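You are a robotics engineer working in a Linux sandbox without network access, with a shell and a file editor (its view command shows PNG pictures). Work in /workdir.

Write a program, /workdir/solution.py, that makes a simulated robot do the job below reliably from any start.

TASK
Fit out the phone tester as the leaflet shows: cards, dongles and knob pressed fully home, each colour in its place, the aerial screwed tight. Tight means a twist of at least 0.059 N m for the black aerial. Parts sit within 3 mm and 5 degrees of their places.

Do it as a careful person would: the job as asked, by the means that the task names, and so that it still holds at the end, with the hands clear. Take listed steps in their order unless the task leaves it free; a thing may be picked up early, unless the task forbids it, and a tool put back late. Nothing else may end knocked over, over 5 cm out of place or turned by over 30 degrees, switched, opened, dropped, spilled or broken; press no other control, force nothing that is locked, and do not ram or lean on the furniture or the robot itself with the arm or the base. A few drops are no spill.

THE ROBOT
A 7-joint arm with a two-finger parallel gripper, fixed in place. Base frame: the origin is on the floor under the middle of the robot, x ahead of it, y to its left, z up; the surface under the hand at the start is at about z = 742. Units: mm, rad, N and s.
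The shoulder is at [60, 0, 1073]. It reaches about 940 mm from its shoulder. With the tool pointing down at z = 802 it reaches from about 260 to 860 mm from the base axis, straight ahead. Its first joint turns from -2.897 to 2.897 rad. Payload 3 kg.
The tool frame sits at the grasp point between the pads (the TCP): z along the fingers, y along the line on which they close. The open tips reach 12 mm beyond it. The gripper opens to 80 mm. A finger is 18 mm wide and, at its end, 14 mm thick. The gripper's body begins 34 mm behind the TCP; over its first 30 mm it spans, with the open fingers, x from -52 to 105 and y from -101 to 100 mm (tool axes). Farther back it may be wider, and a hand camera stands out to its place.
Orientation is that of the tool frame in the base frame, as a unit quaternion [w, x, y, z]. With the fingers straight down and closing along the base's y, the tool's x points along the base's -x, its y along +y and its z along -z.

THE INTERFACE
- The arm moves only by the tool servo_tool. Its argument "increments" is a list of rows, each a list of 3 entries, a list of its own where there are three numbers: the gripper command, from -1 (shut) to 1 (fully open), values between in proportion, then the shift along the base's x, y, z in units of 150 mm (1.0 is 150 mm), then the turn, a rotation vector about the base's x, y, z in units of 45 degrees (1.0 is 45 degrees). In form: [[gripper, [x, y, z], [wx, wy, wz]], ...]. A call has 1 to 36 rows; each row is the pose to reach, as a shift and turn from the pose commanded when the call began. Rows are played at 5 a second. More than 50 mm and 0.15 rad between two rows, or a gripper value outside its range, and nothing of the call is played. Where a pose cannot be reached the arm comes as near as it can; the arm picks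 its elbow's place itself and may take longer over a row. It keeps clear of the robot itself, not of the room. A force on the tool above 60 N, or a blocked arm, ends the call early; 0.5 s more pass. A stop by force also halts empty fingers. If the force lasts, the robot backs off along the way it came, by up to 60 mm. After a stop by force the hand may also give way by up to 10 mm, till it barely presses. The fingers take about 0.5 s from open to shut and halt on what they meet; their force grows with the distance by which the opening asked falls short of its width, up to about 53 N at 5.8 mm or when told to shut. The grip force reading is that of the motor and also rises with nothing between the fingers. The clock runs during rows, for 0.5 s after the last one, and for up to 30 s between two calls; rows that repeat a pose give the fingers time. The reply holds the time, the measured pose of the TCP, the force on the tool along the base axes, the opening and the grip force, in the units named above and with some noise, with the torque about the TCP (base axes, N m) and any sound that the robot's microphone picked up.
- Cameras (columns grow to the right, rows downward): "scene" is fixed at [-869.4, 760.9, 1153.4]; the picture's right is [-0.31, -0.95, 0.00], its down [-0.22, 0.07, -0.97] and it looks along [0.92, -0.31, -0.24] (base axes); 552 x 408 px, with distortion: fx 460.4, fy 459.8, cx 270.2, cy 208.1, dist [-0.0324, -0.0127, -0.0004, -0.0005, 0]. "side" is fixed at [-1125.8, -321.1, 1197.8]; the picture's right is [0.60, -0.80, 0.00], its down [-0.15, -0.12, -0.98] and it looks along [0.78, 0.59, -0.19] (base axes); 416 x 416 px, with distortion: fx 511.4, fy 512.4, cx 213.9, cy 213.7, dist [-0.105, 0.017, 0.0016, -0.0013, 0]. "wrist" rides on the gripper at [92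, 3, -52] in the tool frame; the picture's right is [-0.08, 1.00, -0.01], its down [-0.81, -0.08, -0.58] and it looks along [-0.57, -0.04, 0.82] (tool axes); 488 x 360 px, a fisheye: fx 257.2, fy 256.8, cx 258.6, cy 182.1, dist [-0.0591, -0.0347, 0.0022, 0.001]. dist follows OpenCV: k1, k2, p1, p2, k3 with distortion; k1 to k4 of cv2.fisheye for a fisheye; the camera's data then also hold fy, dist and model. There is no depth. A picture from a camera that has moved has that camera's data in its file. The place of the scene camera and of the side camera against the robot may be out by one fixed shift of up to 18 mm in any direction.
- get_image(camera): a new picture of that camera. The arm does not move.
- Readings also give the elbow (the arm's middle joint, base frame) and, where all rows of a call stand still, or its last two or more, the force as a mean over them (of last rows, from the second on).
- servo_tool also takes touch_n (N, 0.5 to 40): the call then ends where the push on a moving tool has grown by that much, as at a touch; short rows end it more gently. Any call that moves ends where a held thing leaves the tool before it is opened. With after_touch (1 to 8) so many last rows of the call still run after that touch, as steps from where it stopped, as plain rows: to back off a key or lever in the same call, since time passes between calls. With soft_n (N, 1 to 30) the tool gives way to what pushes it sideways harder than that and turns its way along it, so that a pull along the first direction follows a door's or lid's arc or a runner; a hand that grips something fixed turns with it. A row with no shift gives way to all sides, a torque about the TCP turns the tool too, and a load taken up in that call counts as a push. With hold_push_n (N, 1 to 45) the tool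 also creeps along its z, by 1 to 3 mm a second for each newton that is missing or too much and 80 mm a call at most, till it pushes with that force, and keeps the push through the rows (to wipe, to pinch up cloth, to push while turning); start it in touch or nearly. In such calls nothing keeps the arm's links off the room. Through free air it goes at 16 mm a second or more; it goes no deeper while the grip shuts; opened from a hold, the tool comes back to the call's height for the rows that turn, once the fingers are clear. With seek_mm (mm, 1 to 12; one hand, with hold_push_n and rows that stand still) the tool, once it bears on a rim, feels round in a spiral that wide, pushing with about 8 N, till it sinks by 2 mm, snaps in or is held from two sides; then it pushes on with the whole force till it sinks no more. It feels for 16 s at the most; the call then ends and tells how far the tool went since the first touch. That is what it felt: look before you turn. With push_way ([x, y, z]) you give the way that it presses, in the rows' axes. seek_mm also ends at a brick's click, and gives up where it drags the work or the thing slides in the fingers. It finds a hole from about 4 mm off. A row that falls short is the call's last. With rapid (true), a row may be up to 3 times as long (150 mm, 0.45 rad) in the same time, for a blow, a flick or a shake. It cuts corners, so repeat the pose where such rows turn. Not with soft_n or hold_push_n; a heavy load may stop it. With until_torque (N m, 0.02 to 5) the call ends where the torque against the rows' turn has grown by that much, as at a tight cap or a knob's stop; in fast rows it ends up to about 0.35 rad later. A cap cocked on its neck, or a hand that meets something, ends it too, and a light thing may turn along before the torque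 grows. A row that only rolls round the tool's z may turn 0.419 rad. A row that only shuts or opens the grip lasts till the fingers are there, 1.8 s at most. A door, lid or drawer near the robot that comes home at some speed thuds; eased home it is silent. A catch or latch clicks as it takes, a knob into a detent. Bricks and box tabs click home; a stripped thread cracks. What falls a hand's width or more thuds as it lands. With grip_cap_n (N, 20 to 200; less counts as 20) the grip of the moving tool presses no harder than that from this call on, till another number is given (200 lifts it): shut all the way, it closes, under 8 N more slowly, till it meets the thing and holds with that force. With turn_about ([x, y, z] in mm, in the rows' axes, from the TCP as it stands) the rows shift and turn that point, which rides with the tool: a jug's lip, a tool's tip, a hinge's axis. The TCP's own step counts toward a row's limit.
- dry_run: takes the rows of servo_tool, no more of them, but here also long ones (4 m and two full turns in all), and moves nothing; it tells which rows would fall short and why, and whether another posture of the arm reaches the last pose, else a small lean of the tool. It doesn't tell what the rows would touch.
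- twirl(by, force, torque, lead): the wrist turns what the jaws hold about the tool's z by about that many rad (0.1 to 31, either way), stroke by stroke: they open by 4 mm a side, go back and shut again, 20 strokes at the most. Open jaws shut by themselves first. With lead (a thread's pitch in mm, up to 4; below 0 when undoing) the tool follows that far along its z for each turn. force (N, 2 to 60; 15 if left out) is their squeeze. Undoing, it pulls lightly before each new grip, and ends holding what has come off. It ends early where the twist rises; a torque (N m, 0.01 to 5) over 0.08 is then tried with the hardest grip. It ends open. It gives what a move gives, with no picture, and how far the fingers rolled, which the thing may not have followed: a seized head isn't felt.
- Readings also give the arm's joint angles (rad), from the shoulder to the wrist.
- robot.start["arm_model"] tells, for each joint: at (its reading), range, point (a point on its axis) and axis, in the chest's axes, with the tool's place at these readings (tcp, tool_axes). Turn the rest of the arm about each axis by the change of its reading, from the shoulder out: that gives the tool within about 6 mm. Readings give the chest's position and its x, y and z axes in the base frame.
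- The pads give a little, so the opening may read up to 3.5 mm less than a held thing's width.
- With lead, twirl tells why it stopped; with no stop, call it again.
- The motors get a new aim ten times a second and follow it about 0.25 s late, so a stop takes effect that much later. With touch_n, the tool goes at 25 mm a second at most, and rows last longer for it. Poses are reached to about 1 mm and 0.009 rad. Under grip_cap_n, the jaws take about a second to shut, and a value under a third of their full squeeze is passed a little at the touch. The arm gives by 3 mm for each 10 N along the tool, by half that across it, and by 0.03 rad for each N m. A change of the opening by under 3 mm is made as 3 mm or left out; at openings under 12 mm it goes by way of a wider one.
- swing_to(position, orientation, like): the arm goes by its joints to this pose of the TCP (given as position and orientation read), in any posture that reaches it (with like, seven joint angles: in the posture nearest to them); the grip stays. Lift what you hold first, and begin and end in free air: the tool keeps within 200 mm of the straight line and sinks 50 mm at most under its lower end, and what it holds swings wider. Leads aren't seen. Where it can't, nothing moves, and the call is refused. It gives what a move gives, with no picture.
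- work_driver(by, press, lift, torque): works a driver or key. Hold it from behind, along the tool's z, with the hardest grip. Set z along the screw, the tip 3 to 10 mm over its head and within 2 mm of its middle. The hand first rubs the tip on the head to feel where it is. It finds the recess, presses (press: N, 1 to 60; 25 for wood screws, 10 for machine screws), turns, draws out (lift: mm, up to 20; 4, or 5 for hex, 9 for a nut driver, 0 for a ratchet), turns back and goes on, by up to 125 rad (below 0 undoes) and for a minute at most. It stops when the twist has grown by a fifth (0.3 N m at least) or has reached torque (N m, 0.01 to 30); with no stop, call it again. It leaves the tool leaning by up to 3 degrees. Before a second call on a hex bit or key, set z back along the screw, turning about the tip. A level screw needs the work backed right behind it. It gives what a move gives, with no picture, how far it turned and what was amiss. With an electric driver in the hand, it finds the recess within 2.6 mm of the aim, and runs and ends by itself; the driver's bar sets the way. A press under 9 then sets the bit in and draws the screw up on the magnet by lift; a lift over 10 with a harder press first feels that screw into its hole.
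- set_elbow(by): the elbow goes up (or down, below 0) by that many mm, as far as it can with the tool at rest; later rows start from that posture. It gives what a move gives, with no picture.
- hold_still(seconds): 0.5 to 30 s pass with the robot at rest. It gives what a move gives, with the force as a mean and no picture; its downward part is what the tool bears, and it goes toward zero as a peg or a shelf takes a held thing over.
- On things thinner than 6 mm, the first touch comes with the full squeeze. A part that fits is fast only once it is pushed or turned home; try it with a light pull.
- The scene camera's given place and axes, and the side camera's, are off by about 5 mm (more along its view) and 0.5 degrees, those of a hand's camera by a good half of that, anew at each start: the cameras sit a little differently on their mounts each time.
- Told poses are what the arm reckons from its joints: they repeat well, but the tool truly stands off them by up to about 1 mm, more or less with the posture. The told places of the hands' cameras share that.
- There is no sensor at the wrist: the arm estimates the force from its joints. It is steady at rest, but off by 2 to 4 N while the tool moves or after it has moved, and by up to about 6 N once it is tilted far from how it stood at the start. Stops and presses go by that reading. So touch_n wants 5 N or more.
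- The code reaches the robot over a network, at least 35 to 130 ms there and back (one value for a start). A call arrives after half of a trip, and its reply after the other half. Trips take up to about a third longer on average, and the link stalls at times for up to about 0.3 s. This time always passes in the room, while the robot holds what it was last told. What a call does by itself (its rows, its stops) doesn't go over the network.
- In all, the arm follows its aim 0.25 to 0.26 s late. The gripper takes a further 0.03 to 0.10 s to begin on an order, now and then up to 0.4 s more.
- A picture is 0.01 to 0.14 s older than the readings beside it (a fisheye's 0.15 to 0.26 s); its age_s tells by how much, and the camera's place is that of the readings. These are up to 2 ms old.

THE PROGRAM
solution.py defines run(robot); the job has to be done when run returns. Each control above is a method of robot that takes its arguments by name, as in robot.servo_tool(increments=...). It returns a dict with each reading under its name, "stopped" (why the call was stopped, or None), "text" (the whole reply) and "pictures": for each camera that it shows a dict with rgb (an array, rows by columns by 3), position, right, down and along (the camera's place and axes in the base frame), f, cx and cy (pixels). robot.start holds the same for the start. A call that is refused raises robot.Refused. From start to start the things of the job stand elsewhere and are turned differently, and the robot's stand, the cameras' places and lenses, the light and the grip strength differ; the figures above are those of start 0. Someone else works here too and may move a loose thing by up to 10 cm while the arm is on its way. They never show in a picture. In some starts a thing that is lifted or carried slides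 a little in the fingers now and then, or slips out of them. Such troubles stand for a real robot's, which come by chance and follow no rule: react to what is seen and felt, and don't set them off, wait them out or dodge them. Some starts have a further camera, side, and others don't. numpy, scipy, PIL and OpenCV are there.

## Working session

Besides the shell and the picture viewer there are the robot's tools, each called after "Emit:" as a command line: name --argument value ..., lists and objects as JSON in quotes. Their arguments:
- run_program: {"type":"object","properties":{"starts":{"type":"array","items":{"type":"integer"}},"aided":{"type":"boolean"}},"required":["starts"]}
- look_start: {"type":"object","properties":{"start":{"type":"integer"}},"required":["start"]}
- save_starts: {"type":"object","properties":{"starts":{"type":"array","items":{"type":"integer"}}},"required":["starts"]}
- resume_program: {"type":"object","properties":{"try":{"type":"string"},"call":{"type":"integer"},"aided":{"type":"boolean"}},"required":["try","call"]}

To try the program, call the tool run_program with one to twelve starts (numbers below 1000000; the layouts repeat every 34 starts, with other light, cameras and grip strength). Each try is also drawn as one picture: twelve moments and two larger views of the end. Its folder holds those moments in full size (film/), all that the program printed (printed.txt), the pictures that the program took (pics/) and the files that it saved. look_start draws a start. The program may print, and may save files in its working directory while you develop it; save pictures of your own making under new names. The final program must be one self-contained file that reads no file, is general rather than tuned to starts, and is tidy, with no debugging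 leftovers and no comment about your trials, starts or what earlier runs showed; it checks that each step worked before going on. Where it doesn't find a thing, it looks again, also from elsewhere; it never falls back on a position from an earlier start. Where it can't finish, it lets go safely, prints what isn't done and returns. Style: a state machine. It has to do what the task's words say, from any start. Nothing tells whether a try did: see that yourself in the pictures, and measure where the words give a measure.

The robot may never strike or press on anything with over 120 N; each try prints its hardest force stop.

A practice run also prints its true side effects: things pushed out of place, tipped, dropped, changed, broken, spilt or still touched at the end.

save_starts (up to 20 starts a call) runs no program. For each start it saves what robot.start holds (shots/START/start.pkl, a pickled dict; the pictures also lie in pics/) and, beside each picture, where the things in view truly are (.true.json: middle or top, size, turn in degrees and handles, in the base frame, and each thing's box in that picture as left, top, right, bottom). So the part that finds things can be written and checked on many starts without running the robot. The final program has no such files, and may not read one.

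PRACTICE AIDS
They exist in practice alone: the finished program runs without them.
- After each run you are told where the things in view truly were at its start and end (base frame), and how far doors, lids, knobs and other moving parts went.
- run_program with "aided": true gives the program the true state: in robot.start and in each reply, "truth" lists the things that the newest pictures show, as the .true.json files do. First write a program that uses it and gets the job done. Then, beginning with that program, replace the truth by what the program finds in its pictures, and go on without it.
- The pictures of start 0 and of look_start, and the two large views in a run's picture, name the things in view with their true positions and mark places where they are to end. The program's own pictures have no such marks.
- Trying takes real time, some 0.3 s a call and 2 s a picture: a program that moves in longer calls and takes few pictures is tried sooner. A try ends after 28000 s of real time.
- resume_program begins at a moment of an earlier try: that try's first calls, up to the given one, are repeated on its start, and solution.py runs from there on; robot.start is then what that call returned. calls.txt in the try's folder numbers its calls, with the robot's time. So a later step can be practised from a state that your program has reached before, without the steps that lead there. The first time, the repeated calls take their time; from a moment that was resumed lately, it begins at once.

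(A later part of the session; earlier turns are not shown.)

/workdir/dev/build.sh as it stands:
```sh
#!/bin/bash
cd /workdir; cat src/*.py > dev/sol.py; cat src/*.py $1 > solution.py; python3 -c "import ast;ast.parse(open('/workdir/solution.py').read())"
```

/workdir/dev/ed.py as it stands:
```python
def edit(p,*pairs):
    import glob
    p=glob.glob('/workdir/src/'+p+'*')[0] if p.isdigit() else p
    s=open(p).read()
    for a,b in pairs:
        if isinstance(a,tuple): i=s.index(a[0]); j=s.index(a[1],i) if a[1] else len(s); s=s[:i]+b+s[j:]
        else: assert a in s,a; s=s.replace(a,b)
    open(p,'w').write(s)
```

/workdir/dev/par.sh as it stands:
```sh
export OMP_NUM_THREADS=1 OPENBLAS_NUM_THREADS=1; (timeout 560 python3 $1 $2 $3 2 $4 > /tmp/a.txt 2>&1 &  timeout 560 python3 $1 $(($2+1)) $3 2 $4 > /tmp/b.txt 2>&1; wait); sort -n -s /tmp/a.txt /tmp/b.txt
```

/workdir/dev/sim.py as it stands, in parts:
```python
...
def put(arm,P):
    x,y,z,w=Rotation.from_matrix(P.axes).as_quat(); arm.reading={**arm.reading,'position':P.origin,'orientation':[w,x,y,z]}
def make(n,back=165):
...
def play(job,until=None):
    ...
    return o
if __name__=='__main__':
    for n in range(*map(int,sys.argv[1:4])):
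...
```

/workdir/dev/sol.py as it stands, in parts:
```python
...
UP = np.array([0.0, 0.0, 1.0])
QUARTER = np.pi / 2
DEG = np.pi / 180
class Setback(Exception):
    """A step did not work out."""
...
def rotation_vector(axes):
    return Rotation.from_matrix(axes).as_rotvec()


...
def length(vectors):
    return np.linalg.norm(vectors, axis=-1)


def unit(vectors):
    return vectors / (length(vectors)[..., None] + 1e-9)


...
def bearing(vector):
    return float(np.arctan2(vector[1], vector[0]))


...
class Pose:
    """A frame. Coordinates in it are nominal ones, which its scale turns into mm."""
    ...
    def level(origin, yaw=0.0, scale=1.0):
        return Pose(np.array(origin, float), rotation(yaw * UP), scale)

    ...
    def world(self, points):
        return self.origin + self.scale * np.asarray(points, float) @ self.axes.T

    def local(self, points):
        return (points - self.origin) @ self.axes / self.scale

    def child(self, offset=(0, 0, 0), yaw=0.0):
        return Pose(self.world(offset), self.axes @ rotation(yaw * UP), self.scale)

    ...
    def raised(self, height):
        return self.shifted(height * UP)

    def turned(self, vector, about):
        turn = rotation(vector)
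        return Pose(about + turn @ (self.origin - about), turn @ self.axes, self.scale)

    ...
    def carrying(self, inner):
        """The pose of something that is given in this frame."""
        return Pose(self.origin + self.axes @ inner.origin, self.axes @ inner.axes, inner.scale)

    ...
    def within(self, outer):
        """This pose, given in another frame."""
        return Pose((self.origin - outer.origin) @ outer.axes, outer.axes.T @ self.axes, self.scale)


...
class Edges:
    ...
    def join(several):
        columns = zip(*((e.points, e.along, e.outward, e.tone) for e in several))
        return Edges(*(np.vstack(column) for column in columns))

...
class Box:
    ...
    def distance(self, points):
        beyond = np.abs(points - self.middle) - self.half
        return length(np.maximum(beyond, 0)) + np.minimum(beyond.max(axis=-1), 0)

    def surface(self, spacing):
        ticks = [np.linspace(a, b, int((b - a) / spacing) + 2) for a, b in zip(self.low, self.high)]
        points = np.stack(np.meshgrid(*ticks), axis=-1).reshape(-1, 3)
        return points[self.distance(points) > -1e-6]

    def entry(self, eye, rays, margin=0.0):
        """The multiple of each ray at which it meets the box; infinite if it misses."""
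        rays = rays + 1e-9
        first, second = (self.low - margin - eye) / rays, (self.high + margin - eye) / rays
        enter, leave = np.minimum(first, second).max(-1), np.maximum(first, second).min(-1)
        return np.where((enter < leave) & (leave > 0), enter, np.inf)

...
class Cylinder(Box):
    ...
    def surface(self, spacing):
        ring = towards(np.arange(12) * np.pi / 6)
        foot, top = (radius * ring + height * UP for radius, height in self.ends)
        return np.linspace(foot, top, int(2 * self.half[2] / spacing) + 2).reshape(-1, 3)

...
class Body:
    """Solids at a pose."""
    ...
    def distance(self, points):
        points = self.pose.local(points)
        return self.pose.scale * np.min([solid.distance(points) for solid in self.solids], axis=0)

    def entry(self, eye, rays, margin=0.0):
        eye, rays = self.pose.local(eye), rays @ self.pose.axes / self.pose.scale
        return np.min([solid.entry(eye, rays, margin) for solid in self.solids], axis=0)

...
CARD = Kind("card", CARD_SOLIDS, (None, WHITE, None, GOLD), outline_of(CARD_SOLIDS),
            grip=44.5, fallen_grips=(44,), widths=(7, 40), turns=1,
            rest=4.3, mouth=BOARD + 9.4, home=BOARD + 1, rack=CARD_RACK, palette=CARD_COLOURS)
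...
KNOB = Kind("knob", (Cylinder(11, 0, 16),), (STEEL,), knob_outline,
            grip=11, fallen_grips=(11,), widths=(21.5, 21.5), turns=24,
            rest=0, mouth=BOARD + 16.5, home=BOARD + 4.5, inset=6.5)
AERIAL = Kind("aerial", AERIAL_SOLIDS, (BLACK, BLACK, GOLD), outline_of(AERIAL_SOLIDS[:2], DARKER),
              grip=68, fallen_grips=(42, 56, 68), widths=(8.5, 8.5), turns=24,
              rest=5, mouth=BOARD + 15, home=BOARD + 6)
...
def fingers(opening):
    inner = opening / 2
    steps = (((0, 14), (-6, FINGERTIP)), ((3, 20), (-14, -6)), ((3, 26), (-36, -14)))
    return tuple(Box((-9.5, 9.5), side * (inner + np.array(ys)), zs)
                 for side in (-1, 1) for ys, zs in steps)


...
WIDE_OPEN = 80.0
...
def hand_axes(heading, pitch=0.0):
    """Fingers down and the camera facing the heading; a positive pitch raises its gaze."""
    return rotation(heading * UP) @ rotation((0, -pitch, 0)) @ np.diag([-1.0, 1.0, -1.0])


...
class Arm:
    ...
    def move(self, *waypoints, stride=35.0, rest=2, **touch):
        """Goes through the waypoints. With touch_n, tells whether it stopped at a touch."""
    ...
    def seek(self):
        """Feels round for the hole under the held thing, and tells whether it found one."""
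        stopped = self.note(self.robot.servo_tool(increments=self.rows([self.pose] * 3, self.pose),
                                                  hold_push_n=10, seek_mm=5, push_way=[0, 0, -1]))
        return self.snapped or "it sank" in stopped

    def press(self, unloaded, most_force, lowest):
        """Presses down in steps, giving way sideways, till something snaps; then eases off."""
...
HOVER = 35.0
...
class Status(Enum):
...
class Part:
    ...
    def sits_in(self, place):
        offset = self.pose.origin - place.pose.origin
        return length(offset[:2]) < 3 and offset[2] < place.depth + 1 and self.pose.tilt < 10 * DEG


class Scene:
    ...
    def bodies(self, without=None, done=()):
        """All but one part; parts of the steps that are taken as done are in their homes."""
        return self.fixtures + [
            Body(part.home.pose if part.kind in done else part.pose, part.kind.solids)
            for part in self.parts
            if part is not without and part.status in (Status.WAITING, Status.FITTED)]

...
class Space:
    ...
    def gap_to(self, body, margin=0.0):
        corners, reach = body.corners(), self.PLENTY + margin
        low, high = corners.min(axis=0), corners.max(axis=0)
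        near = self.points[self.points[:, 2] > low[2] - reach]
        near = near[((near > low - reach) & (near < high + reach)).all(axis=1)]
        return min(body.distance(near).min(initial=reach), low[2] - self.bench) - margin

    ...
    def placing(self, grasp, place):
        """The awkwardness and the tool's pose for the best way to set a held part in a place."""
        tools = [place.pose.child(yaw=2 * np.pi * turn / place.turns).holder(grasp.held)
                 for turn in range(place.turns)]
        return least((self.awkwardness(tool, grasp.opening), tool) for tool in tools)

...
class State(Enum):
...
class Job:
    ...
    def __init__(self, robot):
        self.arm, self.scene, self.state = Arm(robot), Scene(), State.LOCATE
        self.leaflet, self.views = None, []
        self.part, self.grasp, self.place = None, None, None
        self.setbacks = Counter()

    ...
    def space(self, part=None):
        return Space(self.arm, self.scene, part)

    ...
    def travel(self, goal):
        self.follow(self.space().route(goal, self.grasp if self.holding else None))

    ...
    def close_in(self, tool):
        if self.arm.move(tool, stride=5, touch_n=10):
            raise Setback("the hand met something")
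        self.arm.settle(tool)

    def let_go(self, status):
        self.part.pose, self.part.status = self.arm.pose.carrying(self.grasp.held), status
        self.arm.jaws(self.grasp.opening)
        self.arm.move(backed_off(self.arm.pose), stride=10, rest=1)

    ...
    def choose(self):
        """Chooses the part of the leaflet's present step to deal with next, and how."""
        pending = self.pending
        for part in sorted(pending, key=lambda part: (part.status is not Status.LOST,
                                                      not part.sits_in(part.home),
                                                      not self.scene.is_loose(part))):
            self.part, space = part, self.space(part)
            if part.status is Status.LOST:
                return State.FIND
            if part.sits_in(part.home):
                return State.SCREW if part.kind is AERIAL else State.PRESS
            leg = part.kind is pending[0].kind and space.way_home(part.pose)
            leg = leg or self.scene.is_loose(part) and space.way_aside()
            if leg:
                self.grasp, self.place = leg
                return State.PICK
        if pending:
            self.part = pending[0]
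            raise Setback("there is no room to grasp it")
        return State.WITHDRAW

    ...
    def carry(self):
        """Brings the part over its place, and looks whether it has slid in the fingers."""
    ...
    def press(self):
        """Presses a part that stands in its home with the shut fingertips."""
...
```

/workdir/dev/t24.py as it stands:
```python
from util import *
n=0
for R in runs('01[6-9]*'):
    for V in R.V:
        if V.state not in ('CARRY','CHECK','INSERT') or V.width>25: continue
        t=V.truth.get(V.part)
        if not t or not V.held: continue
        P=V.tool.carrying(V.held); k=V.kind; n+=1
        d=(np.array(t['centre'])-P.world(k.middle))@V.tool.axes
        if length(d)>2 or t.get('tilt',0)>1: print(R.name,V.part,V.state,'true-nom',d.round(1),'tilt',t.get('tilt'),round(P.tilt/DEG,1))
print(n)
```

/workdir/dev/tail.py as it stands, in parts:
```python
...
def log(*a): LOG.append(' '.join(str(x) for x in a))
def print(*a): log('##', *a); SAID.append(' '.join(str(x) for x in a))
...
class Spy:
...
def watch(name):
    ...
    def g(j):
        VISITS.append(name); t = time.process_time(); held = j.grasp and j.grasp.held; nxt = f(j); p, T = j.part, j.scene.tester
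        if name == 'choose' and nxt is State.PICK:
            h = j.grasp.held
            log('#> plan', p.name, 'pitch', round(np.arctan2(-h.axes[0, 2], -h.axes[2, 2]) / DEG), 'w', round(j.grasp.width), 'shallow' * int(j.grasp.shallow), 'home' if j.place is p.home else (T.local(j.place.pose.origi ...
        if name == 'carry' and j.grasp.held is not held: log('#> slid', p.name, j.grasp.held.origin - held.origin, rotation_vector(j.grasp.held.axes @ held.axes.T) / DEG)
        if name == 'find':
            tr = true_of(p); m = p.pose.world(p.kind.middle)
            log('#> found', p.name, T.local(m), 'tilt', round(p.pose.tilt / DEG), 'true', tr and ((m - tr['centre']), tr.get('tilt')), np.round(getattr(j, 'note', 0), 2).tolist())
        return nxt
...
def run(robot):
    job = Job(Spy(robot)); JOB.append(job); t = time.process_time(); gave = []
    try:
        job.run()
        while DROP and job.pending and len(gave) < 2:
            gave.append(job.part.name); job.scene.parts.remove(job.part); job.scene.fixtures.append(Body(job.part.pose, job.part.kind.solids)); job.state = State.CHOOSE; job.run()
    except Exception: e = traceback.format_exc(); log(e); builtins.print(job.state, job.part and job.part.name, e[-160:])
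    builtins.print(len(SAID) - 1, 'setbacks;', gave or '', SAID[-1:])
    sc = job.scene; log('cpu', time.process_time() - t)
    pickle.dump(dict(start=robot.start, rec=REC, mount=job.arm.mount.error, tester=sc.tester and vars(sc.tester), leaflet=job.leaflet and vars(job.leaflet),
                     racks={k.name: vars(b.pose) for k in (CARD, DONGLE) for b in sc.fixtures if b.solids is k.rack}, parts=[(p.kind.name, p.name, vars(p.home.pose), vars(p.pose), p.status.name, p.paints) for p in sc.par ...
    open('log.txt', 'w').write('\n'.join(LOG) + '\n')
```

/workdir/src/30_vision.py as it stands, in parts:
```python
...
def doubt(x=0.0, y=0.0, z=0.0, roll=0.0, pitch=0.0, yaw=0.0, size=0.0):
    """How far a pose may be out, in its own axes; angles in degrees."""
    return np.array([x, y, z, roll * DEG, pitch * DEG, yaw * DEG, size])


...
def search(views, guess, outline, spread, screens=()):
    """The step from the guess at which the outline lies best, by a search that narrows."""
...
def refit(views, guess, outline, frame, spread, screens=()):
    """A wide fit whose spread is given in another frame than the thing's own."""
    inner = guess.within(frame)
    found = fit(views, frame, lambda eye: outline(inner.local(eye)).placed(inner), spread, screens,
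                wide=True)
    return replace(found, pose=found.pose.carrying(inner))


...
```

View /workdir/v/a.png

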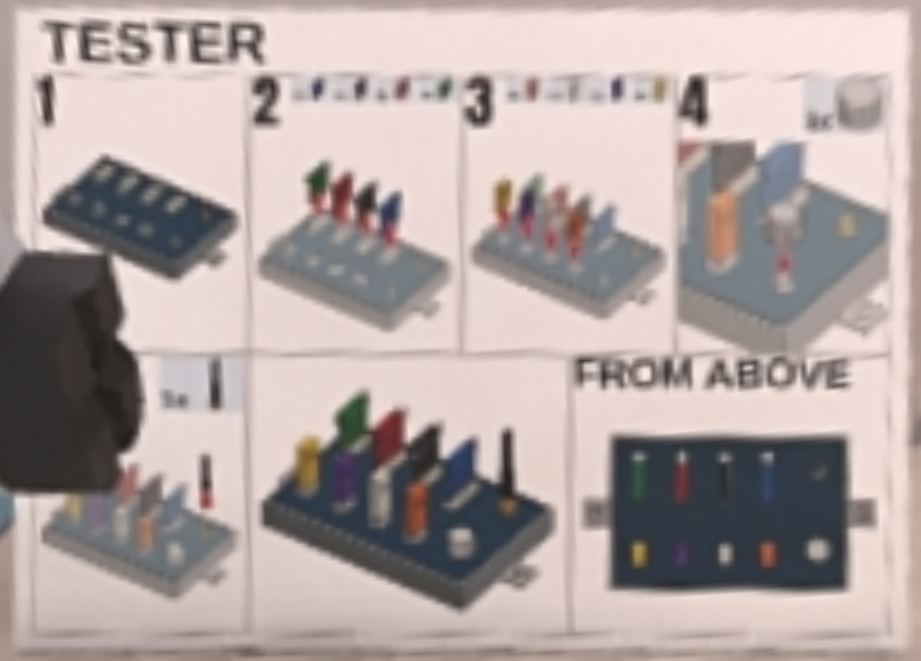

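```bash
cd /workdir/dev; python3 - <<'E'
from ed import edit
edit('50',(("    def rows(self","    def can_follow"),'''    def rows(self, poses, since):
        rows, turn = [], np.zeros(3)
        for pose in poses:
            short = rotation_vector(pose.axes @ since.axes.T)
            turn = short if length(short - turn) < np.pi else short - 2 * np.pi * unit(short)
            rows.append([2 * self.asked_opening / WIDE_OPEN - 1,
                         ((pose.origin - since.origin) / 150).tolist(), (turn / (45 * DEG)).tolist()])
        return rows

'''))
edit('70',
("""            for name, spot, turn in plan[kind]:
""","""            farthest_first = -1 if tester.local(rack.origin)[0] < 0 else 1
            for name, spot, turn in plan[kind][::farthest_first]:
"""),
("""        self.setbacks = Counter()
""","""        self.setbacks, self.tries = Counter(), 0
"""),
("""        arm.move(tool.raised(HOVER), stride=8, rest=1)
        return State.CARRY
""","""        self.tries = 0
        arm.move(tool.raised(HOVER), stride=8, rest=1)
        return State.CARRY
"""),
(("    def carry(self)","    def press(self)"),'''    def carry(self):
        """Brings the part over its place, and looks whether it has slid down in the fingers.
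        Whether it has also turned is harder to see, and is asked only once it has not gone in."""
        arm, grasp, place = self.arm, self.grasp, self.place
        self.travel(self.space().placing(grasp, place)[1].raised(place.depth + 20))
        view = arm.view()
        frame, spread = ((view.tool, doubt(x=2, y=0.3, z=2.5, pitch=4)) if self.tries % 2
                         else (Pose.level(view.tool.origin), doubt(x=0.6, y=0.6, z=4)))
        found = refit([view], view.tool.carrying(grasp.held), grasp.kind.outline, frame, spread)
        held = found.pose.within(view.tool)
        has_slid = found.support > 0.6 and length(held.origin - grasp.held.origin) > 4
        self.hold = replace(grasp, held=held) if has_slid else grasp
        return State.INSERT

    def insert(self):
        """Feels the part into its place. In its home, a push fit is pressed till it snaps."""
        arm, part, place = self.arm, self.part, self.place
        self.tries += 1
        _, tool = self.space().placing(self.hold, place)
        self.close_in(tool.raised(place.depth + 8))
        unloaded, arm.snapped = arm.force, False
        arm.move(tool.raised(-4), stride=1.5, touch_n=6)
        if place.depth and not arm.snapped and arm.pose.origin[2] > tool.origin[2] + 2 and not arm.seek():
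            raise Setback("it did not go in")
        push_fit = place is part.home and part.kind is not AERIAL
        if push_fit and not arm.snapped:
            arm.press(unloaded, 44, tool.origin[2] - 4)
            if not arm.snapped and part.kind is not KNOB and self.tries < 3:
                raise Setback("it did not snap in")
        self.let_go(Status.FITTED if arm.snapped else Status.LOST if push_fit else Status.WAITING)
        return State.CHOOSE

'''))
E
./build.sh tail.py 2>/dev/null; ./build.sh dev/tail.py
cat > t25.py <<'E'
from sim import *
def fallen(seed):
    rng=np.random.default_rng(seed); job=make(seed%34); sc=job.scene; T=sc.tester
    sc.parts[:4]=sc.parts[3::-1]
    k=rng.choice([0,1,2,3,4,5,6,7,9]); p=sc.parts[k]
    for q in sc.parts[:k]: q.pose,q.status=q.home.pose,Status.FITTED
    sp=job.space(p); a,b=p.pose.origin,p.home.pose.origin
    while True:
        m=a+(b-a)*rng.uniform()**1.3+rng.normal(0,22,3); m[2]=T.origin[2]+48*T.scale
        L=Pose.level(m,rng.uniform(0,7),T.scale); L=L.turned(rng.choice([-1,1])*QUARTER*L.axes[:,0],m).child(-p.kind.middle)
        B=sc.bodies(p); g=lambda L:min(min(b.distance(S).min() for b in B for S in [Body(L,p.kind.solids).surface(3)]),sp.gap_to(Body(L,p.kind.solids)))
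        if g(L)<=0: continue
        while g(L)>0.3: L=L.raised(-max(g(L),.3))
        m=L.world(p.kind.middle); u=T.local(m)
        under=min(m[2]-T.origin[2],min(b.entry(m,-UP[None])[0] for b in B))
        if under<8 or (u[2]>35 and under<18 and -76<u[0]<32 and p.kind is CARD and abs(u[1])<45): break
    p.pose=L; put(job.arm,Pose(m+150*UP,hand_axes(bearing(m-job.arm.shoulder))))
    return job,p,u,round(bearing(L.axes[:,2]@T.axes)/DEG)
if __name__=='__main__':
  for seed in range(*map(int,sys.argv[1:4])):
    job,p,u,h=fallen(seed); t=time.time()
    o=play(job,lambda j:p.sits_in(p.home))
    print(seed,p.kind.name,u.round().astype(int),h,*[s.replace('there is no room to grasp it','') for s in o],round(time.time()-t),flush=True)
E
bash par.sh t25.py 0 68
```

```text
0 dongle [167  33  21] -96 NOROUTE1 d33 d33:-60E>rest 4
1 dongle [87 14 30] -144 d21:-20 FAIL d30  27
2 dongle [177 -91  21] 61 d13:-70E>rest 4
3 dongle [167 -16  21] -98 d23:-75E 1
4 dongle [171  12  21] -32 d22:40E 2
5 dongle [ 33 -28  41] 76 FAIL d12  4
6 dongle [57  4 30] -89 d30:-70E 2
7 aerial [  72 -158    7] -153 aerial:-85 2
8 dongle [189 -62  21] -178 d12:-70E>rest 5
9 card [-203   61   28] -85 c30:-75E 1
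10 dongle [77  0 30] 95 d22:100E>lie d22:-60E>rest 19
11 card [-201  -84   28] -41 c02:45E 1
12 dongle [188 -44  21] 173 d11:-75E>lie d11:-70E 7
13 aerial [78 22 33] -17 aerial:35 2
14 card [-165  -57   28] 139 c22:50E>lie c22:-60E 17
15 aerial [89 27 33] 48 aerial:-85 2
16 dongle [99 54 30] -44 d30:-70E 13
17 dongle [ 99 -60  30] -170 d12:80E>lie d12:45E 19
18 aerial [  32 -138   10] 126 aerial:-100>lie aerial:-85 21
19 dongle [ 91 -14  30] -72 FAIL d21  19
20 aerial [  17 -128   10] 55 FAIL aerial  5
21 card [-208  -51   28] -110 c11:-95E>lie c11:-60E 8
22 dongle [135  21   4] 139 FAIL d32  10
23 card [-63 -15  37] 102 FAIL c03  67
24 card [-180    9   28] -45 c20:-50E>rest knob:0>rest 7
25 dongle [61 10 30] -60 d30:-55E 2
26 dongle [175 -39  21] -37 d03:-55E 1
27 card [-168  -57   28] 61 c13:-65E 1
28 dongle [86 22 30] -158 FAIL d21  18
29 aerial [  47 -157   11] -24 aerial:40 2
30 card [-129   -4    6] 117 FAIL c23  16
31 dongle [196 -96  21] -36 d00:-60E 1
32 dongle [113 -68   4] 88 FAIL d03  6
33 dongle [123 -38   4] -125 FAIL d13  5
34 card [ 6 35 39] -96 c33:-70E 1
35 card [-58  25  39] -92 FAIL c33  11
36 card [-169   50   28] -152 FAIL c30  39
37 card [-44  44  39] -111 c12:-95E>lie c12:45E>rest 15
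38 card [-68   0  40] -58 c01:-90E>lie NOROUTE2 c01 c01:-75E>rest NOROUTE1 c01 8
39 aerial [  79 -128    7] 49 FAIL aerial  3
40 dongle [125 -32   7] -47 d21:-65E 6
41 dongle [170  -7  21] 140 d33:25E FAIL d21  10
42 card [-41  -5  40] -132 c03:-90E>lie c03:40E>rest 22
43 dongle [ 162 -107   21] -2 d00:-65E 1
44 dongle [140  22   4] 108 FAIL d22  8
45 aerial [  62 -182    7] 53 aerial:-75 2
46 dongle [ 35 -26  41] 98 d20:80E>lie d20:-70E 15
47 card [-165  -85   28] -95 c03:-65E 1
48 card [-49  33  39] -136 c22:-90E>lie c22:-60E 23
49 card [-77 -42  40] 87 c13:50E>lie c13:40E>rest 21
50 dongle [ 94 -52  30] -154 FAIL d13  5
51 card [-163  -34   25] -5 FAIL c00  4
52 aerial [  25 -127    9] -90 aerial:-90 2
53 dongle [-29 -95   4] 101 FAIL d02  11
54 card [-196  -42   28] -121 c11:-90E>lie c11:-75E 8
55 aerial [  39 -153   11] -137 aerial:-90 2
56 card [-180  -56   28] 145 c10:80E>lie c10:-70E 5
57 card [-19  25  39] 152 FAIL c03  13
58 dongle [127 -86   4] 121 knob:0>rest d00:90E>lie d00:-70E 22
59 dongle [173 -14  21] 8 d23:-70E 1
60 card [-163  -66   28] -36 c12:-50E 1
61 card [-183   54   28] -67 c30:-90E>lie c30:40E>rest 15
62 dongle [ 22 -88   4] 170 FAIL d00  23
63 dongle [ -3 -35  41] 147 d10:70E>lie d10:-65E 7
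64 dongle [167  55  21] -71 d30:-105E>lie d30:40E>rest 16
65 card [-68   5  39] 146 FAIL c22  71
66 aerial [37 -4 33] -155 FAIL aerial  7
67 dongle [167 -51  21] -96 d13:-70E>rest 3
```

```bash
cd /workdir/dev; sed -i "s/^DROP = .*/DROP = {'card':.4,'dongle':.4,'knob':.7,'aerial':.7}; MOST_SETBACKS = 5/; s/len(gave) < 2/len(gave) < 4/" tail.py
python3 - <<'E'
from ed import edit
edit('tail.py',("if name == 'carry' and j.grasp.held is not held: log('#> slid', p.name, j.grasp.held.origin - held.origin, rotation_vector(j.grasp.held.axes @ held.axes.T) / DEG)","if name == 'carry' and j.hold.held is not held: log('#> slid', p.name, j.hold.held.origin - held.origin, rotation_vector(j.hold.held.axes @ held.axes.T) / DEG)"))
edit('70',("self.arm.pose.carrying(self.grasp.held), status","self.arm.pose.carrying(self.hold.held), status"),
("        self.tries = 0\n        arm.move","        self.hold, self.tries = self.grasp, 0\n        arm.move"),
("self.part, self.grasp, self.place = None, None, None","self.part, self.place = None, None\n        self.grasp, self.hold = None, None      # as it was taken, and as it was last seen"))
E
./build.sh dev/tail.py
```

```text
(no output)
```

Emit:
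run_program --starts '[0,1,2,4,5,9,13,22]' --aided true

```text
start 0: the program ran to its end; ended at 883 s after 410 calls; force stops 0; side effects: none; picture: runs/021_start0/film.png
truly, at the start (base frame, mm): green test card middle [-6.0, 685.0, 771.0], turned 102.0 degrees; red test card middle [13.0, 593.0, 771.0], turned 102.0 degrees; black test card middle [-16.0, 731.0, 771.0], turned -78.0 degrees; blue test card middle [3.0, 640.0, 771.0], turned 102.0 degrees; yellow dongle middle [356.0, 762.0, 774.0], turned 102.0 degrees; orange dongle middle [346.0, 808.0, 774.0], turned -78.0 degrees; white dongle middle [366.0, 716.0, 774.0], turned 102.0 degrees; purple dongle middle [375.0, 670.0, 774.0], turned -78.0 degrees; black aerial middle [234.0, 593.0, 787.0], turned 3.0 degrees; silver knob middle [25.0, 498.0, 750.0], turned -90.0 degrees
truly, at the end (base frame, mm): green test card middle [98.0, 735.0, 794.0], turned 12.0 degrees; red test card middle [134.0, 743.0, 795.0], turned 12.0 degrees; black test card middle [170.0, 751.0, 794.0], turned 12.0 degrees; blue test card middle [206.0, 758.0, 794.0], turned 12.0 degrees; yellow dongle middle [131.0, 694.0, 777.0], turned -180.0 degrees; orange dongle middle [148.0, 678.0, 795.0], turned 12.0 degrees; white dongle middle [184.0, 687.0, 794.0], turned 12.0 degrees; purple dongle middle [220.0, 695.0, 794.0], turned -168.0 degrees; black aerial middle [247.0, 773.0, 814.0], turned 124.0 degrees; silver knob middle [261.0, 707.0, 781.0], turned -56.0 degrees; tester leaflet middle [202.0, 1008.0, 885.0], turned 9.0 degrees; duster middle [527.0, 775.0, 763.0], its own corners [[557.0, 792.0, 742.0], [483.0, 850.0, 743.0], [537.0, 849.0, 763.0], [575.0, 681.0, 742.0]], 19%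 lying open
8 setbacks; ['yellow dongle'] ['The tester is fitted out.']

start 1: the program ran to its end; ended at 1155 s after 585 calls; force stops 0; side effects: none; picture: runs/021_start1/film.png
truly, at the start (base frame, mm): green test card middle [296.0, 708.0, 763.0], turned -104.0 degrees; red test card middle [262.0, 568.0, 763.0], turned 76.0 degrees; black test card middle [284.0, 661.0, 763.0], turned 76.0 degrees; blue test card middle [273.0, 615.0, 763.0], turned 76.0 degrees; yellow dongle middle [655.0, 621.0, 766.0], turned -104.0 degrees; orange dongle middle [644.0, 575.0, 766.0], turned 76.0 degrees; white dongle middle [622.0, 481.0, 766.0], turned 76.0 degrees; purple dongle middle [633.0, 528.0, 766.0], turned -104.0 degrees; black aerial middle [463.0, 476.0, 779.0], turned 2.0 degrees; silver knob middle [594.0, 396.0, 742.0], turned -43.0 degrees
truly, at the end (base frame, mm): green test card middle [398.0, 662.0, 787.0], turned -14.0 degrees; red test card middle [435.0, 653.0, 788.0], turned -14.0 degrees; black test card middle [472.0, 645.0, 787.0], turned -14.0 degrees; blue test card middle [326.0, 591.0, 736.0], turned 172.0 degrees; yellow dongle middle [813.0, 619.0, 738.0], turned 167.0 degrees; orange dongle middle [419.0, 588.0, 787.0], turned -13.0 degrees; white dongle middle [456.0, 579.0, 787.0], turned -13.0 degrees; purple dongle middle [492.0, 571.0, 788.0], turned 166.0 degrees; black aerial middle [378.0, 492.0, 740.0], turned 43.0 degrees; silver knob middle [515.0, 575.0, 772.0], turned -114.0 degrees; tester leaflet middle [648.0, 812.0, 867.0], turned -17.0 degrees; duster middle [804.0, 512.0, 754.0], its own corners [[839.0, 515.0, 734.0], [797.0, 600.0, 735.0], [845.0, 575.0, 754.0], [807.0,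 407.0, 734.0]], 19% lying open
24 setbacks; ['blue card', 'yellow dongle', 'knob', 'aerial'] ['The tester is fitted out.']

start 2: the program ran to its end; ended at 1242 s after 567 calls; force stops 0; side effects: none; picture: runs/021_start2/film.png
truly, at the start (base frame, mm): green test card middle [469.0, 408.0, 765.0], turned 52.0 degrees; red test card middle [524.0, 477.0, 765.0], turned 52.0 degrees; black test card middle [551.0, 512.0, 765.0], turned -128.0 degrees; blue test card middle [497.0, 443.0, 765.0], turned 52.0 degrees; yellow dongle middle [842.0, 282.0, 768.0], turned -128.0 degrees; orange dongle middle [814.0, 248.0, 768.0], turned 52.0 degrees; white dongle middle [760.0, 179.0, 768.0], turned 52.0 degrees; purple dongle middle [787.0, 213.0, 768.0], turned -128.0 degrees; black aerial middle [613.0, 236.0, 780.0], turned -35.0 degrees; silver knob middle [644.0, 480.0, 745.0], turned -33.0 degrees; press base middle [103.0, 863.0, 766.0], turned -25.0 degrees
truly, at the end (base frame, mm): green test card middle [633.0, 425.0, 787.0], turned -38.0 degrees; red test card middle [660.0, 404.0, 787.0], turned -38.0 degrees; black test card middle [686.0, 383.0, 787.0], turned -38.0 degrees; blue test card middle [708.0, 357.0, 774.0], turned -35.0 degrees; yellow dongle middle [595.0, 378.0, 788.0], turned 141.0 degrees; orange dongle middle [621.0, 356.0, 787.0], turned 142.0 degrees; white dongle middle [649.0, 335.0, 787.0], turned -38.0 degrees; purple dongle middle [675.0, 313.0, 788.0], turned 142.0 degrees; black aerial middle [620.0, 263.0, 743.0], turned 101.0 degrees; silver knob middle [684.0, 360.0, 775.0], turned 58.0 degrees; tester leaflet middle [908.0, 504.0, 865.0], turned -55.0 degrees; duster middle [935.0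, 126.0, 759.0], its own corners [[967.0, 114.0, 739.0], [964.0, 208.0, 739.0], [998.0, 165.0, 759.0], [893.0, 29.0, 739.0]], 19% lying open
20 setbacks; ['blue card', 'knob', 'aerial'] ['The tester is fitted out.']

start 4: the program ran to its end; ended at 1725 s after 833 calls; force stops 0; side effects: none; picture: runs/021_start4/film.png
truly, at the start (base frame, mm): green test card middle [428.0, 643.0, 766.0], turned -144.0 degrees; red test card middle [319.0, 562.0, 766.0], turned 36.0 degrees; black test card middle [355.0, 589.0, 766.0], turned -144.0 degrees; blue test card middle [391.0, 615.0, 766.0], turned -144.0 degrees; yellow dongle middle [611.0, 318.0, 768.0], turned 36.0 degrees; orange dongle middle [575.0, 291.0, 768.0], turned 36.0 degrees; white dongle middle [538.0, 264.0, 768.0], turned 36.0 degrees; purple dongle middle [647.0, 345.0, 768.0], turned 36.0 degrees; black aerial middle [410.0, 350.0, 781.0], turned -54.0 degrees; silver knob middle [523.0, 570.0, 746.0], turned 47.0 degrees
truly, at the end (base frame, mm): green test card middle [482.0, 538.0, 789.0], turned -54.0 degrees; red test card middle [378.0, 530.0, 740.0], turned -152.0 degrees; black test card middle [515.0, 477.0, 794.0], turned -54.0 degrees; blue test card middle [545.0, 453.0, 789.0], turned -54.0 degrees; yellow dongle middle [432.0, 502.0, 789.0], turned -54.0 degrees; orange dongle middle [445.0, 404.0, 742.0], turned -48.0 degrees; white dongle middle [473.0, 443.0, 789.0], turned -54.0 degrees; purple dongle middle [493.0, 416.0, 789.0], turned 126.0 degrees; black aerial middle [574.0, 424.0, 808.0], turned -152.0 degrees; silver knob middle [606.0, 604.0, 748.0], turned 126.0 degrees; tester leaflet middle [722.0, 645.0, 871.0], turned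 -40.0 degrees; duster middle [695.0, 168.0, 759.0], its own corners [[723.0, 148.0, 739.0], [745.0, 240.0, 739.0], [767.0, 190.0, 759.0], [629.0, 86.0, 739.0]], 19% lying open
28 setbacks; ['black card', 'red card', 'orange dongle', 'knob'] ['The tester is fitted out.']

start 5: the program ran to its end; ended at 1381 s after 682 calls; force stops 0; side effects: none; picture: runs/021_start5/film.png
truly, at the start (base frame, mm): green test card middle [239.0, 549.0, 760.0], turned 78.0 degrees; red test card middle [219.0, 458.0, 760.0], turned 78.0 degrees; black test card middle [248.0, 595.0, 760.0], turned -102.0 degrees; blue test card middle [229.0, 504.0, 760.0], turned 78.0 degrees; yellow dongle middle [591.0, 426.0, 762.0], turned 78.0 degrees; orange dongle middle [601.0, 472.0, 762.0], turned 78.0 degrees; white dongle middle [581.0, 381.0, 762.0], turned 78.0 degrees; purple dongle middle [610.0, 518.0, 762.0], turned 78.0 degrees; black aerial middle [429.0, 362.0, 775.0], turned -12.0 degrees; silver knob middle [362.0, 350.0, 739.0], turned 92.0 degrees
truly, at the end (base frame, mm): green test card middle [239.0, 549.0, 760.0], turned 78.0 degrees; red test card middle [352.0, 530.0, 768.0], turned 168.0 degrees; black test card middle [426.0, 537.0, 784.0], turned -12.0 degrees; blue test card middle [462.0, 530.0, 783.0], turned -12.0 degrees; yellow dongle middle [558.0, 458.0, 735.0], turned 118.0 degrees; orange dongle middle [376.0, 482.0, 783.0], turned -12.0 degrees; white dongle middle [413.0, 473.0, 784.0], turned -12.0 degrees; purple dongle middle [449.0, 466.0, 783.0], turned -12.0 degrees; black aerial middle [558.0, 485.0, 738.0], turned 143.0 degrees; silver knob middle [491.0, 461.0, 770.0], turned 32.0 degrees; tester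 leaflet middle [515.0, 781.0, 863.0], turned -5.0 degrees; duster middle [762.0, 415.0, 752.0], its own corners [[797.0, 418.0, 731.0], [752.0, 502.0, 732.0], [802.0, 478.0, 752.0], [768.0, 310.0, 731.0]], 19% lying open
26 setbacks; ['red card', 'green card', 'yellow dongle', 'aerial'] ['The tester is fitted out.']

start 9: the program ran to its end; ended at 1175 s after 587 calls; force stops 0; side effects: none; picture: runs/021_start9/film.png
truly, at the start (base frame, mm): green test card middle [154.0, 642.0, 773.0], turned 92.0 degrees; red test card middle [158.0, 549.0, 773.0], turned 92.0 degrees; black test card middle [152.0, 688.0, 773.0], turned -88.0 degrees; blue test card middle [156.0, 596.0, 773.0], turned 92.0 degrees; yellow dongle middle [526.0, 611.0, 776.0], turned 92.0 degrees; purple dongle middle [522.0, 703.0, 776.0], turned 92.0 degrees; white dongle middle [524.0, 657.0, 776.0], turned 92.0 degrees; orange dongle middle [527.0, 564.0, 776.0], turned 92.0 degrees; black aerial middle [385.0, 508.0, 789.0], turned 2.0 degrees; silver knob middle [393.0, 761.0, 752.0], turned -153.0 degrees
truly, at the end (base frame, mm): green test card middle [267.0, 673.0, 797.0], turned 2.0 degrees; red test card middle [303.0, 675.0, 797.0], turned 2.0 degrees; black test card middle [339.0, 677.0, 796.0], turned 2.0 degrees; blue test card middle [377.0, 673.0, 801.0], turned 3.0 degrees; yellow dongle middle [269.0, 609.0, 797.0], turned 2.0 degrees; purple dongle middle [305.0, 611.0, 797.0], turned -177.0 degrees; white dongle middle [341.0, 613.0, 797.0], turned 2.0 degrees; orange dongle middle [465.0, 555.0, 749.0], turned 121.0 degrees; black aerial middle [417.0, 686.0, 816.0], turned -32.0 degrees; silver knob middle [420.0, 619.0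, 783.0], turned -3.0 degrees; tester leaflet middle [381.0, 938.0, 869.0], turned -3.0 degrees; duster middle [695.0, 641.0, 765.0], its own corners [[727.0, 653.0, 745.0], [664.0, 723.0, 746.0], [717.0, 713.0, 765.0], [726.0, 541.0, 745.0]], 19% lying open
16 setbacks; ['blue card', 'orange dongle'] ['The tester is fitted out.']

start 13: the program ran to its end; ended at 1318 s after 534 calls; force stops 0; side effects: none; picture: runs/021_start13/film.png
truly, at the start (base frame, mm): green test card middle [103.0, 721.0, 769.0], turned 36.0 degrees; red test card middle [67.0, 694.0, 769.0], turned 36.0 degrees; black test card middle [141.0, 748.0, 769.0], turned -144.0 degrees; blue test card middle [30.0, 666.0, 769.0], turned 36.0 degrees; yellow dongle middle [323.0, 423.0, 772.0], turned -144.0 degrees; orange dongle middle [286.0, 396.0, 772.0], turned -144.0 degrees; white dongle middle [360.0, 450.0, 772.0], turned 36.0 degrees; purple dongle middle [249.0, 368.0, 772.0], turned 36.0 degrees; black aerial middle [122.0, 455.0, 785.0], turned -54.0 degrees; silver knob middle [-21.0, 565.0, 749.0], turned 15.0 degrees
truly, at the end (base frame, mm): green test card middle [193.0, 646.0, 792.0], turned -54.0 degrees; red test card middle [67.0, 694.0, 769.0], turned 36.0 degrees; black test card middle [186.0, 697.0, 755.0], turned 119.0 degrees; blue test card middle [198.0, 602.0, 777.0], turned 112.0 degrees; yellow dongle middle [141.0, 607.0, 792.0], turned -54.0 degrees; orange dongle middle [162.0, 578.0, 793.0], turned 126.0 degrees; white dongle middle [185.0, 549.0, 792.0], turned -53.0 degrees; purple dongle middle [206.0, 520.0, 792.0], turned 126.0 degrees; black aerial middle [287.0, 528.0, 812.0], turned 49.0 degrees; silver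 knob middle [234.0, 488.0, 779.0], turned 0.0 degrees; tester leaflet middle [469.0, 702.0, 883.0], turned -42.0 degrees; duster middle [406.0, 273.0, 762.0], its own corners [[435.0, 253.0, 742.0], [457.0, 345.0, 742.0], [478.0, 294.0, 762.0], [341.0, 191.0, 742.0]], 19% lying open
21 setbacks; ['blue card', 'black card', 'red card'] ['The tester is fitted out.']

start 22: the program ran to its end; ended at 1437 s after 733 calls; force stops 0; side effects: none; picture: runs/021_start22/film.png
truly, at the start (base frame, mm): green test card middle [288.0, 627.0, 765.0], turned 77.0 degrees; red test card middle [265.0, 530.0, 765.0], turned 77.0 degrees; black test card middle [299.0, 676.0, 765.0], turned -103.0 degrees; blue test card middle [276.0, 579.0, 765.0], turned 77.0 degrees; yellow dongle middle [659.0, 591.0, 768.0], turned 77.0 degrees; purple dongle middle [637.0, 494.0, 768.0], turned 77.0 degrees; white dongle middle [625.0, 446.0, 768.0], turned 77.0 degrees; orange dongle middle [648.0, 543.0, 768.0], turned 77.0 degrees; black aerial middle [474.0, 435.0, 782.0], turned -13.0 degrees; silver knob middle [418.0, 445.0, 743.0], turned -175.0 degrees
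truly, at the end (base frame, mm): green test card middle [399.0, 629.0, 791.0], turned -13.0 degrees; red test card middle [436.0, 621.0, 790.0], turned -13.0 degrees; black test card middle [475.0, 612.0, 791.0], turned -13.0 degrees; blue test card middle [512.0, 602.0, 790.0], turned -13.0 degrees; yellow dongle middle [659.0, 591.0, 768.0], turned 77.0 degrees; purple dongle middle [590.0, 494.0, 739.0], turned 47.0 degrees; white dongle middle [527.0, 430.0, 739.0], turned -92.0 degrees; orange dongle middle [612.0, 521.0, 753.0], turned 167.0 degrees; black aerial middle [474.0, 435.0, 782.0], turned -13.0 degrees; silver knob middle [530.0, 469.0, 746.0], turned 72.0 degrees; tester leaflet middle [491.0, 837.0, 859.0], turned -13.0 degrees; duster middle [808.0, 480.0, 755.0], its own corners [[843.0, 484.0, 735.0], [799.0, 569.0, 737.0], [847.0, 540.0, 762.0], [815.0, 375.0, 735.0]], 19% lying open
30 setbacks; ['yellow dongle', 'purple dongle', 'white dongle', 'orange dongle'] ['Not done: knob, aerial.']
```

```bash
cd /workdir/dev; cat > story.py <<'E'
import sys,glob,re,itertools
AB={'it slipped out of the fingers':'slip','there is no room to grasp it':'noroom','the jaws did not close on it':'nogrip','it was not found':'notfound','the hand met something':'met','it did not go in':'notin','it did not snap in':'nosnap','there is no free way':'noway','it is not where it was':'moved','it did not go home':'nothome','it did not get tight':'nottight'}
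for d in sorted(glob.glob('/workdir/runs/'+sys.argv[1]),key=lambda d:int(d.split('_start')[1].split('_')[0])):
    ev={}; last=None
    try: L=open(d+'/log.txt').read().splitlines()
    except OSError: continue
    for l in L:
        if l.startswith('Traceback'): ev.setdefault('CRASH',[]).append('!')
        if not l.startswith('#') or 'Not done' in l or 'fitted out' in l: continue
        m=re.search(r'(\w+ card|\w+ dongle|knob|aerial|bench)',l); p=m.group(1) if m else last; last=p; r=l[m.end():] if m else l
        if 'HARNESS' in l: e='DROP'
        elif l.startswith('#> plan'):
            m=re.search(r'pitch (\S+) w (\d+) (\w*) (home|\(.*, (\d+)\))',r); e=f"p{m[1]}w{m[2]}{m[3][:1]}"+('' if m[4]=='home' else '>rest' if m[5]=='0' else '>lie')
        elif l.startswith('#> found'):
            v=re.findall(r'\[([^\]]*)\]',r); n=lambda s:[float(x) for x in s.replace(',',' ').split()]
            e='@%d,%d,%d'%tuple(n(v[0]))+'t'+re.search(r'tilt (\d+)',r)[1]
            if 'array' in r:
                err=sum(x*x for x in n(v[1]))**.5
                if err>2: e+='(ERR%d s%s)'%(err,n(v[-1])[-1])
        elif l.startswith('#>'): e=l.split()[1]
        else: t=r.split(': ',1)[-1]; e=l.split()[1][:2]+':'+AB.get(t,t[:40])
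        if not(e=='CA:slip' and ev.get(p,[''])[-1]=='DROP'): ev.setdefault(p,[]).append(e)
    print(d.split('/')[-1])
    for p,e in ev.items():
        if len(e)>1 or not e[0].startswith('p'):
            s=' '.join(e); s=re.sub(r'(@\S+ CH:noroom)( @[^ (]+ CH:noroom)+',r'\1*',s); s=re.sub(r'(\S+)( \1)+(?= |$)',r'\1*',s); print('  ',p[:8],s)
E
python3 story.py '021*'
```

```text
021_start0
   yellow d p-15w9 DROP @-52,-17,35t89 CH:noroom @-48,-17,34t80(ERR4 s0.51) CH:noroom @-52,-17,34t91(ERR2 s0.55) CH:noroom @-53,-16,35t90 CH:noroom
   knob p-5w22 DROP @-186,-191,8t0 p-5w22
   aerial p0w9 CA:slip @41,-78,38t0 p0w9
021_start1
   blue car p0w7 DROP @-127,-51,2t87 CH:noroom*
   red card p0w7 slid
   yellow d p-40w19 DROP @317,84,6t93(ERR2 s0.81) CH:noroom @317,84,6t93(ERR2 s0.76) CH:noroom @318,84,7t89(ERR2 s0.82) CH:noroom @317,84,7t92(ERR2 s0.8) CH:noroom
   knob p0w23 DROP FI:notfound* @105,-111,11t86 p-60w23 IN:notin slid IN:notin
   aerial p0w9 PI:moved @-56,-131,6t91 CH:noroom*
021_start2
   blue car p0w7 DROP @29,21,39t110 CH:noroom*
   black ca p0w7 DROP
   purple d p0w9 CA:slip @128,-22,6t90 p-65w17s>rest p0w9
   knob p-5w21 DROP @108,0,2t94(ERR103 s0.6) CH:noroom FI:notfound @8,11,39t127 CH:noroom @-597,49,13t99(ERR581 s0.49) CH:noroom
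   aerial p0w8 DROP @18,-111,6t91 CH:noroom*
021_start4
   black ca p0w7 DROP @-57,218,85t85(ERR203 s0.47) CH:noroom @-59,227,81t105(ERR212 s0.6) CH:noroom FI:notfound @-69,217,70t143(ERR203 s0.58) CH:noroom
   red card p0w7 DROP @-131,-60,3t84 CH:noroom*
   green ca p0w7 IN:notin
   orange d p0w9 DROP @12,-80,4t91 CH:noroom*
   white do p0w9 DROP @183,-89,36t3(ERR5 s0.6) p0w9
   knob p-10w21 DROP FI:notfound @-9,208,35t119(ERR62 s0.49) CH:noroom FI:notfound @-146,188,62t131(ERR105 s0.49) CH:noroom
   aerial p0w8 DROP @133,-62,6t91(ERR2 s0.86) p-65w8s p0w8 PI:slip @74,36,73t0
021_start5
   blue car p0w7 slid
   red card p0w7 DROP @-73,7,37t103 CH:noroom*
   green ca CH:noroom @-184,3,29t5 CH:noroom @-179,2,37t24(ERR10 s0.57) CH:noroom FI:notfound @-185,2,29t3 CH:noroom
   yellow d p0w9 DROP @124,-41,24t2 p0w9 CA:slip @136,-18,5t93 CH:noroom* @136,-18,6t90(ERR2 s0.75) CH:noroom
   orange d p0w9 DROP @-91,-115,5t91 p85w18s>lie p-65w18>rest p0w9
   knob p-5w22 DROP @-22,-159,8t0 p-5w22
   aerial p0w9 DROP @133,7,7t96 CH:noroom*
021_start9
   blue car p0w7 DROP @-190,-42,33t47 p20w7 IN:nosnap IN:notin*
   yellow d p0w9 DROP @59,-123,4t89 p70w18s>lie p-65w18s
   white do p-5w9 DROP @178,3,33t0 p-5w9
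   orange d p0w9 DROP @116,-94,5t90 CH:noroom @112,-94,2t82(ERR4 s0.52) CH:noroom @115,-94,5t91 CH:noroom*
   aerial p0w9 PI:moved @30,-155,43t27 p-20w9 DROP @68,-141,6t91 p40w9s
021_start13
   blue car p0w7 DROP @-38,8,37t107 CH:noroom*
   black ca p0w7 DROP @-121,54,14t118 CH:noroom @-122,55,15t123(ERR2 s0.53) CH:noroom @-121,54,14t119 CH:noroom*
   green ca p0w7 DROP @-187,3,33t49 p-30w7
   red card CH:noroom @-179,-44,41t48(ERR16 s0.56) CH:noroom @-179,-42,40t32(ERR16 s0.46) CH:noroom @-179,-44,37t39(ERR13 s0.56) CH:noroom @-182,-45,37t44(ERR12 s0.49) CH:noroom
   aerial p0w9 DROP @49,-20,32t92 p-85w9s IN:notin
021_start22
   red card p0w8 DROP @-156,-81,27t83 p-55w43s
   yellow d p-35w20 PI:slip @169,50,39t155(ERR9 s0.46) CH:noroom @301,-60,16t75(ERR190 s0.46) p-45w10>rest PI:nogrip @165,50,39t180(ERR8 s0.77) CH:noroom @301,-64,9t89(ERR194 s0.47) CH:noroom
   purple d p0w10 DROP @124,-51,5t93 CH:noroom*
   white do p0w10 DROP @80,-121,6t88 CH:noroom* @81,-121,7t79(ERR2 s0.5) CH:noroom @80,-121,5t89 CH:noroom
   orange d p-5w10 DROP @138,-22,18t118 CH:noroom*
   knob p0w23 DROP FI:notfound @-186,176,52t120(ERR403 s0.53) CH:noroom @-149,207,100t106(ERR412 s0.55) CH:noroom @-147,206,100t87(ERR409 s0.54) CH:noroom
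```

```bash
cd /workdir/dev
sed -i 's/01\[6-9\]/021/; s/length(d)>2 or t.get(.tilt.,0)>1/length(d)>2.2 or t.get("tilt",0)>2/' t24.py; python3 t24.py; grep -h '#> slid' ../runs/021*/log.txt; for s in 0 2 4 5 22; do grep -B1 'stopped in row.*left the tool' ../runs/021_start$s/log.txt | cut -c1-170; done
```

```text
021_start1 red card CARRY true-nom [0.3 1.2 5.1] tilt 0 0.2
021_start1 white dongle CARRY true-nom [-2.6  1.1 -0.8] tilt 1 0.2
021_start1 knob CARRY true-nom [-0.7 -0.2  3. ] tilt 168 0.3
021_start1 knob CARRY true-nom [-0.3 -0.2  1.2] tilt 176 0.3
021_start2 purple dongle CARRY true-nom [-2.5  0.2  1.4] tilt 2 0.1
021_start4 white dongle CARRY true-nom [-1.9  0.6  4.7] tilt 1 0.1
021_start5 blue card CARRY true-nom [-0.1  0.4  5.8] tilt 0 0.1
021_start5 orange dongle CARRY true-nom [ 0.2 -0.2  1.9] tilt 88 90.0
021_start5 orange dongle CARRY true-nom [-0.5  0.2  2.7] tilt 0 0.1
021_start5 orange dongle CARRY true-nom [-1.5 -0.7  1.5] tilt 1 0.2
021_start9 blue card CARRY true-nom [-2.7  0.2 -0.7] tilt 4 0.2
021_start9 blue card CARRY true-nom [-3.8  1.5 -1.1] tilt 7 0.4
021_start9 blue card CARRY true-nom [-6.3  0.7 -1.8] tilt 12 0.2
021_start9 yellow dongle CARRY true-nom [ 0.8  0.  -0.7] tilt 91 90.2
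64
#> slid red card [0.1 0.2 6.3] [ 0.  0. -0.]
#> slid knob [ 6.8  0.1 -2.5] [ 0.   3.6 -0. ]
#> slid blue card [0.3 0.1 5.6] [-0.  0. -0.]
348 PICK aerial servo  t 660.8 [  25.5 -135.8  110. ] foot[ -49.7 -173.5    8.5] F [-0.7 -0.1 -1.9] w 8.3 q7 -0.62/-0.76 el -37  
350 CARRY aerial servo  t 663.0 [ 51.8 -41.9 158.4] foot[-22.8 -79.5  56.9] F [-0.3 -0.9 -2. ] w 0.0 q7 -1.14/-1.29 el -45 stopped in row 7: the held thing left the tool 
255 PICK purple dongle servo  t 636.6 [180.5 -41.9  82.1] foot[149.8  -9.3  15.1] F [-1.5  0.8 -1.8] w 8.6 q7 -2.15/-2.19 el -9  
257 CARRY purple dongle servo  t 639.0 [ 80.3 -35.4  92.3] foot[49.6 -3.1 25.3] F [ 0.8  0.3 -1.3] w 0.0 q7 -1.06/-1.01 el 16 stopped in row 10: the held thing left the t
793 PICK aerial servo  t 1571.2 [ 76.3  32.4 103.9]  F [ 0.8 -1.4  0.3] w 7.8 q7 -0.74/-0.82 el -21  
794 PICK aerial servo  t 1572.7 [ 77.1  33.9 138.5] foot[ 4.2 -0.9 39.8] F [1.1 0.4 1.5] w 0.0 q7 -0.75/-0.82 el -21 stopped in row 6: the held thing left the tool 
322 PICK yellow dongle servo  t 680.3 [128.1 -41.8  79.1] foot[204.   -6.4   7.7] F [ 0.5 -0.2 -2.6] w 9.2 q7 -1.85/-2.00 el -39  
324 CARRY yellow dongle servo  t 681.8 [ 80.  -41.1 104.1] foot[156.2  -6.   32.7] F [ 0.9 -1.1 -1.3] w 0.0 q7 -1.49/-1.61 el -31 stopped in row 4: the held thing left th
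167 PICK yellow dongle servo  t 307.0 [179.8  55.1  53.4]  F [-3.   1.5 -0.4] w 19.5 q7 1.88/1.95 el 25  
168 PICK yellow dongle servo  t 308.8 [178.9  54.8  88.7] foot[261.3  91.6  12.4] F [-1.6 -0.1 -1.6] w 0.0 q7 1.89/1.96 el 28 stopped in row 6: the held thing left the to
```

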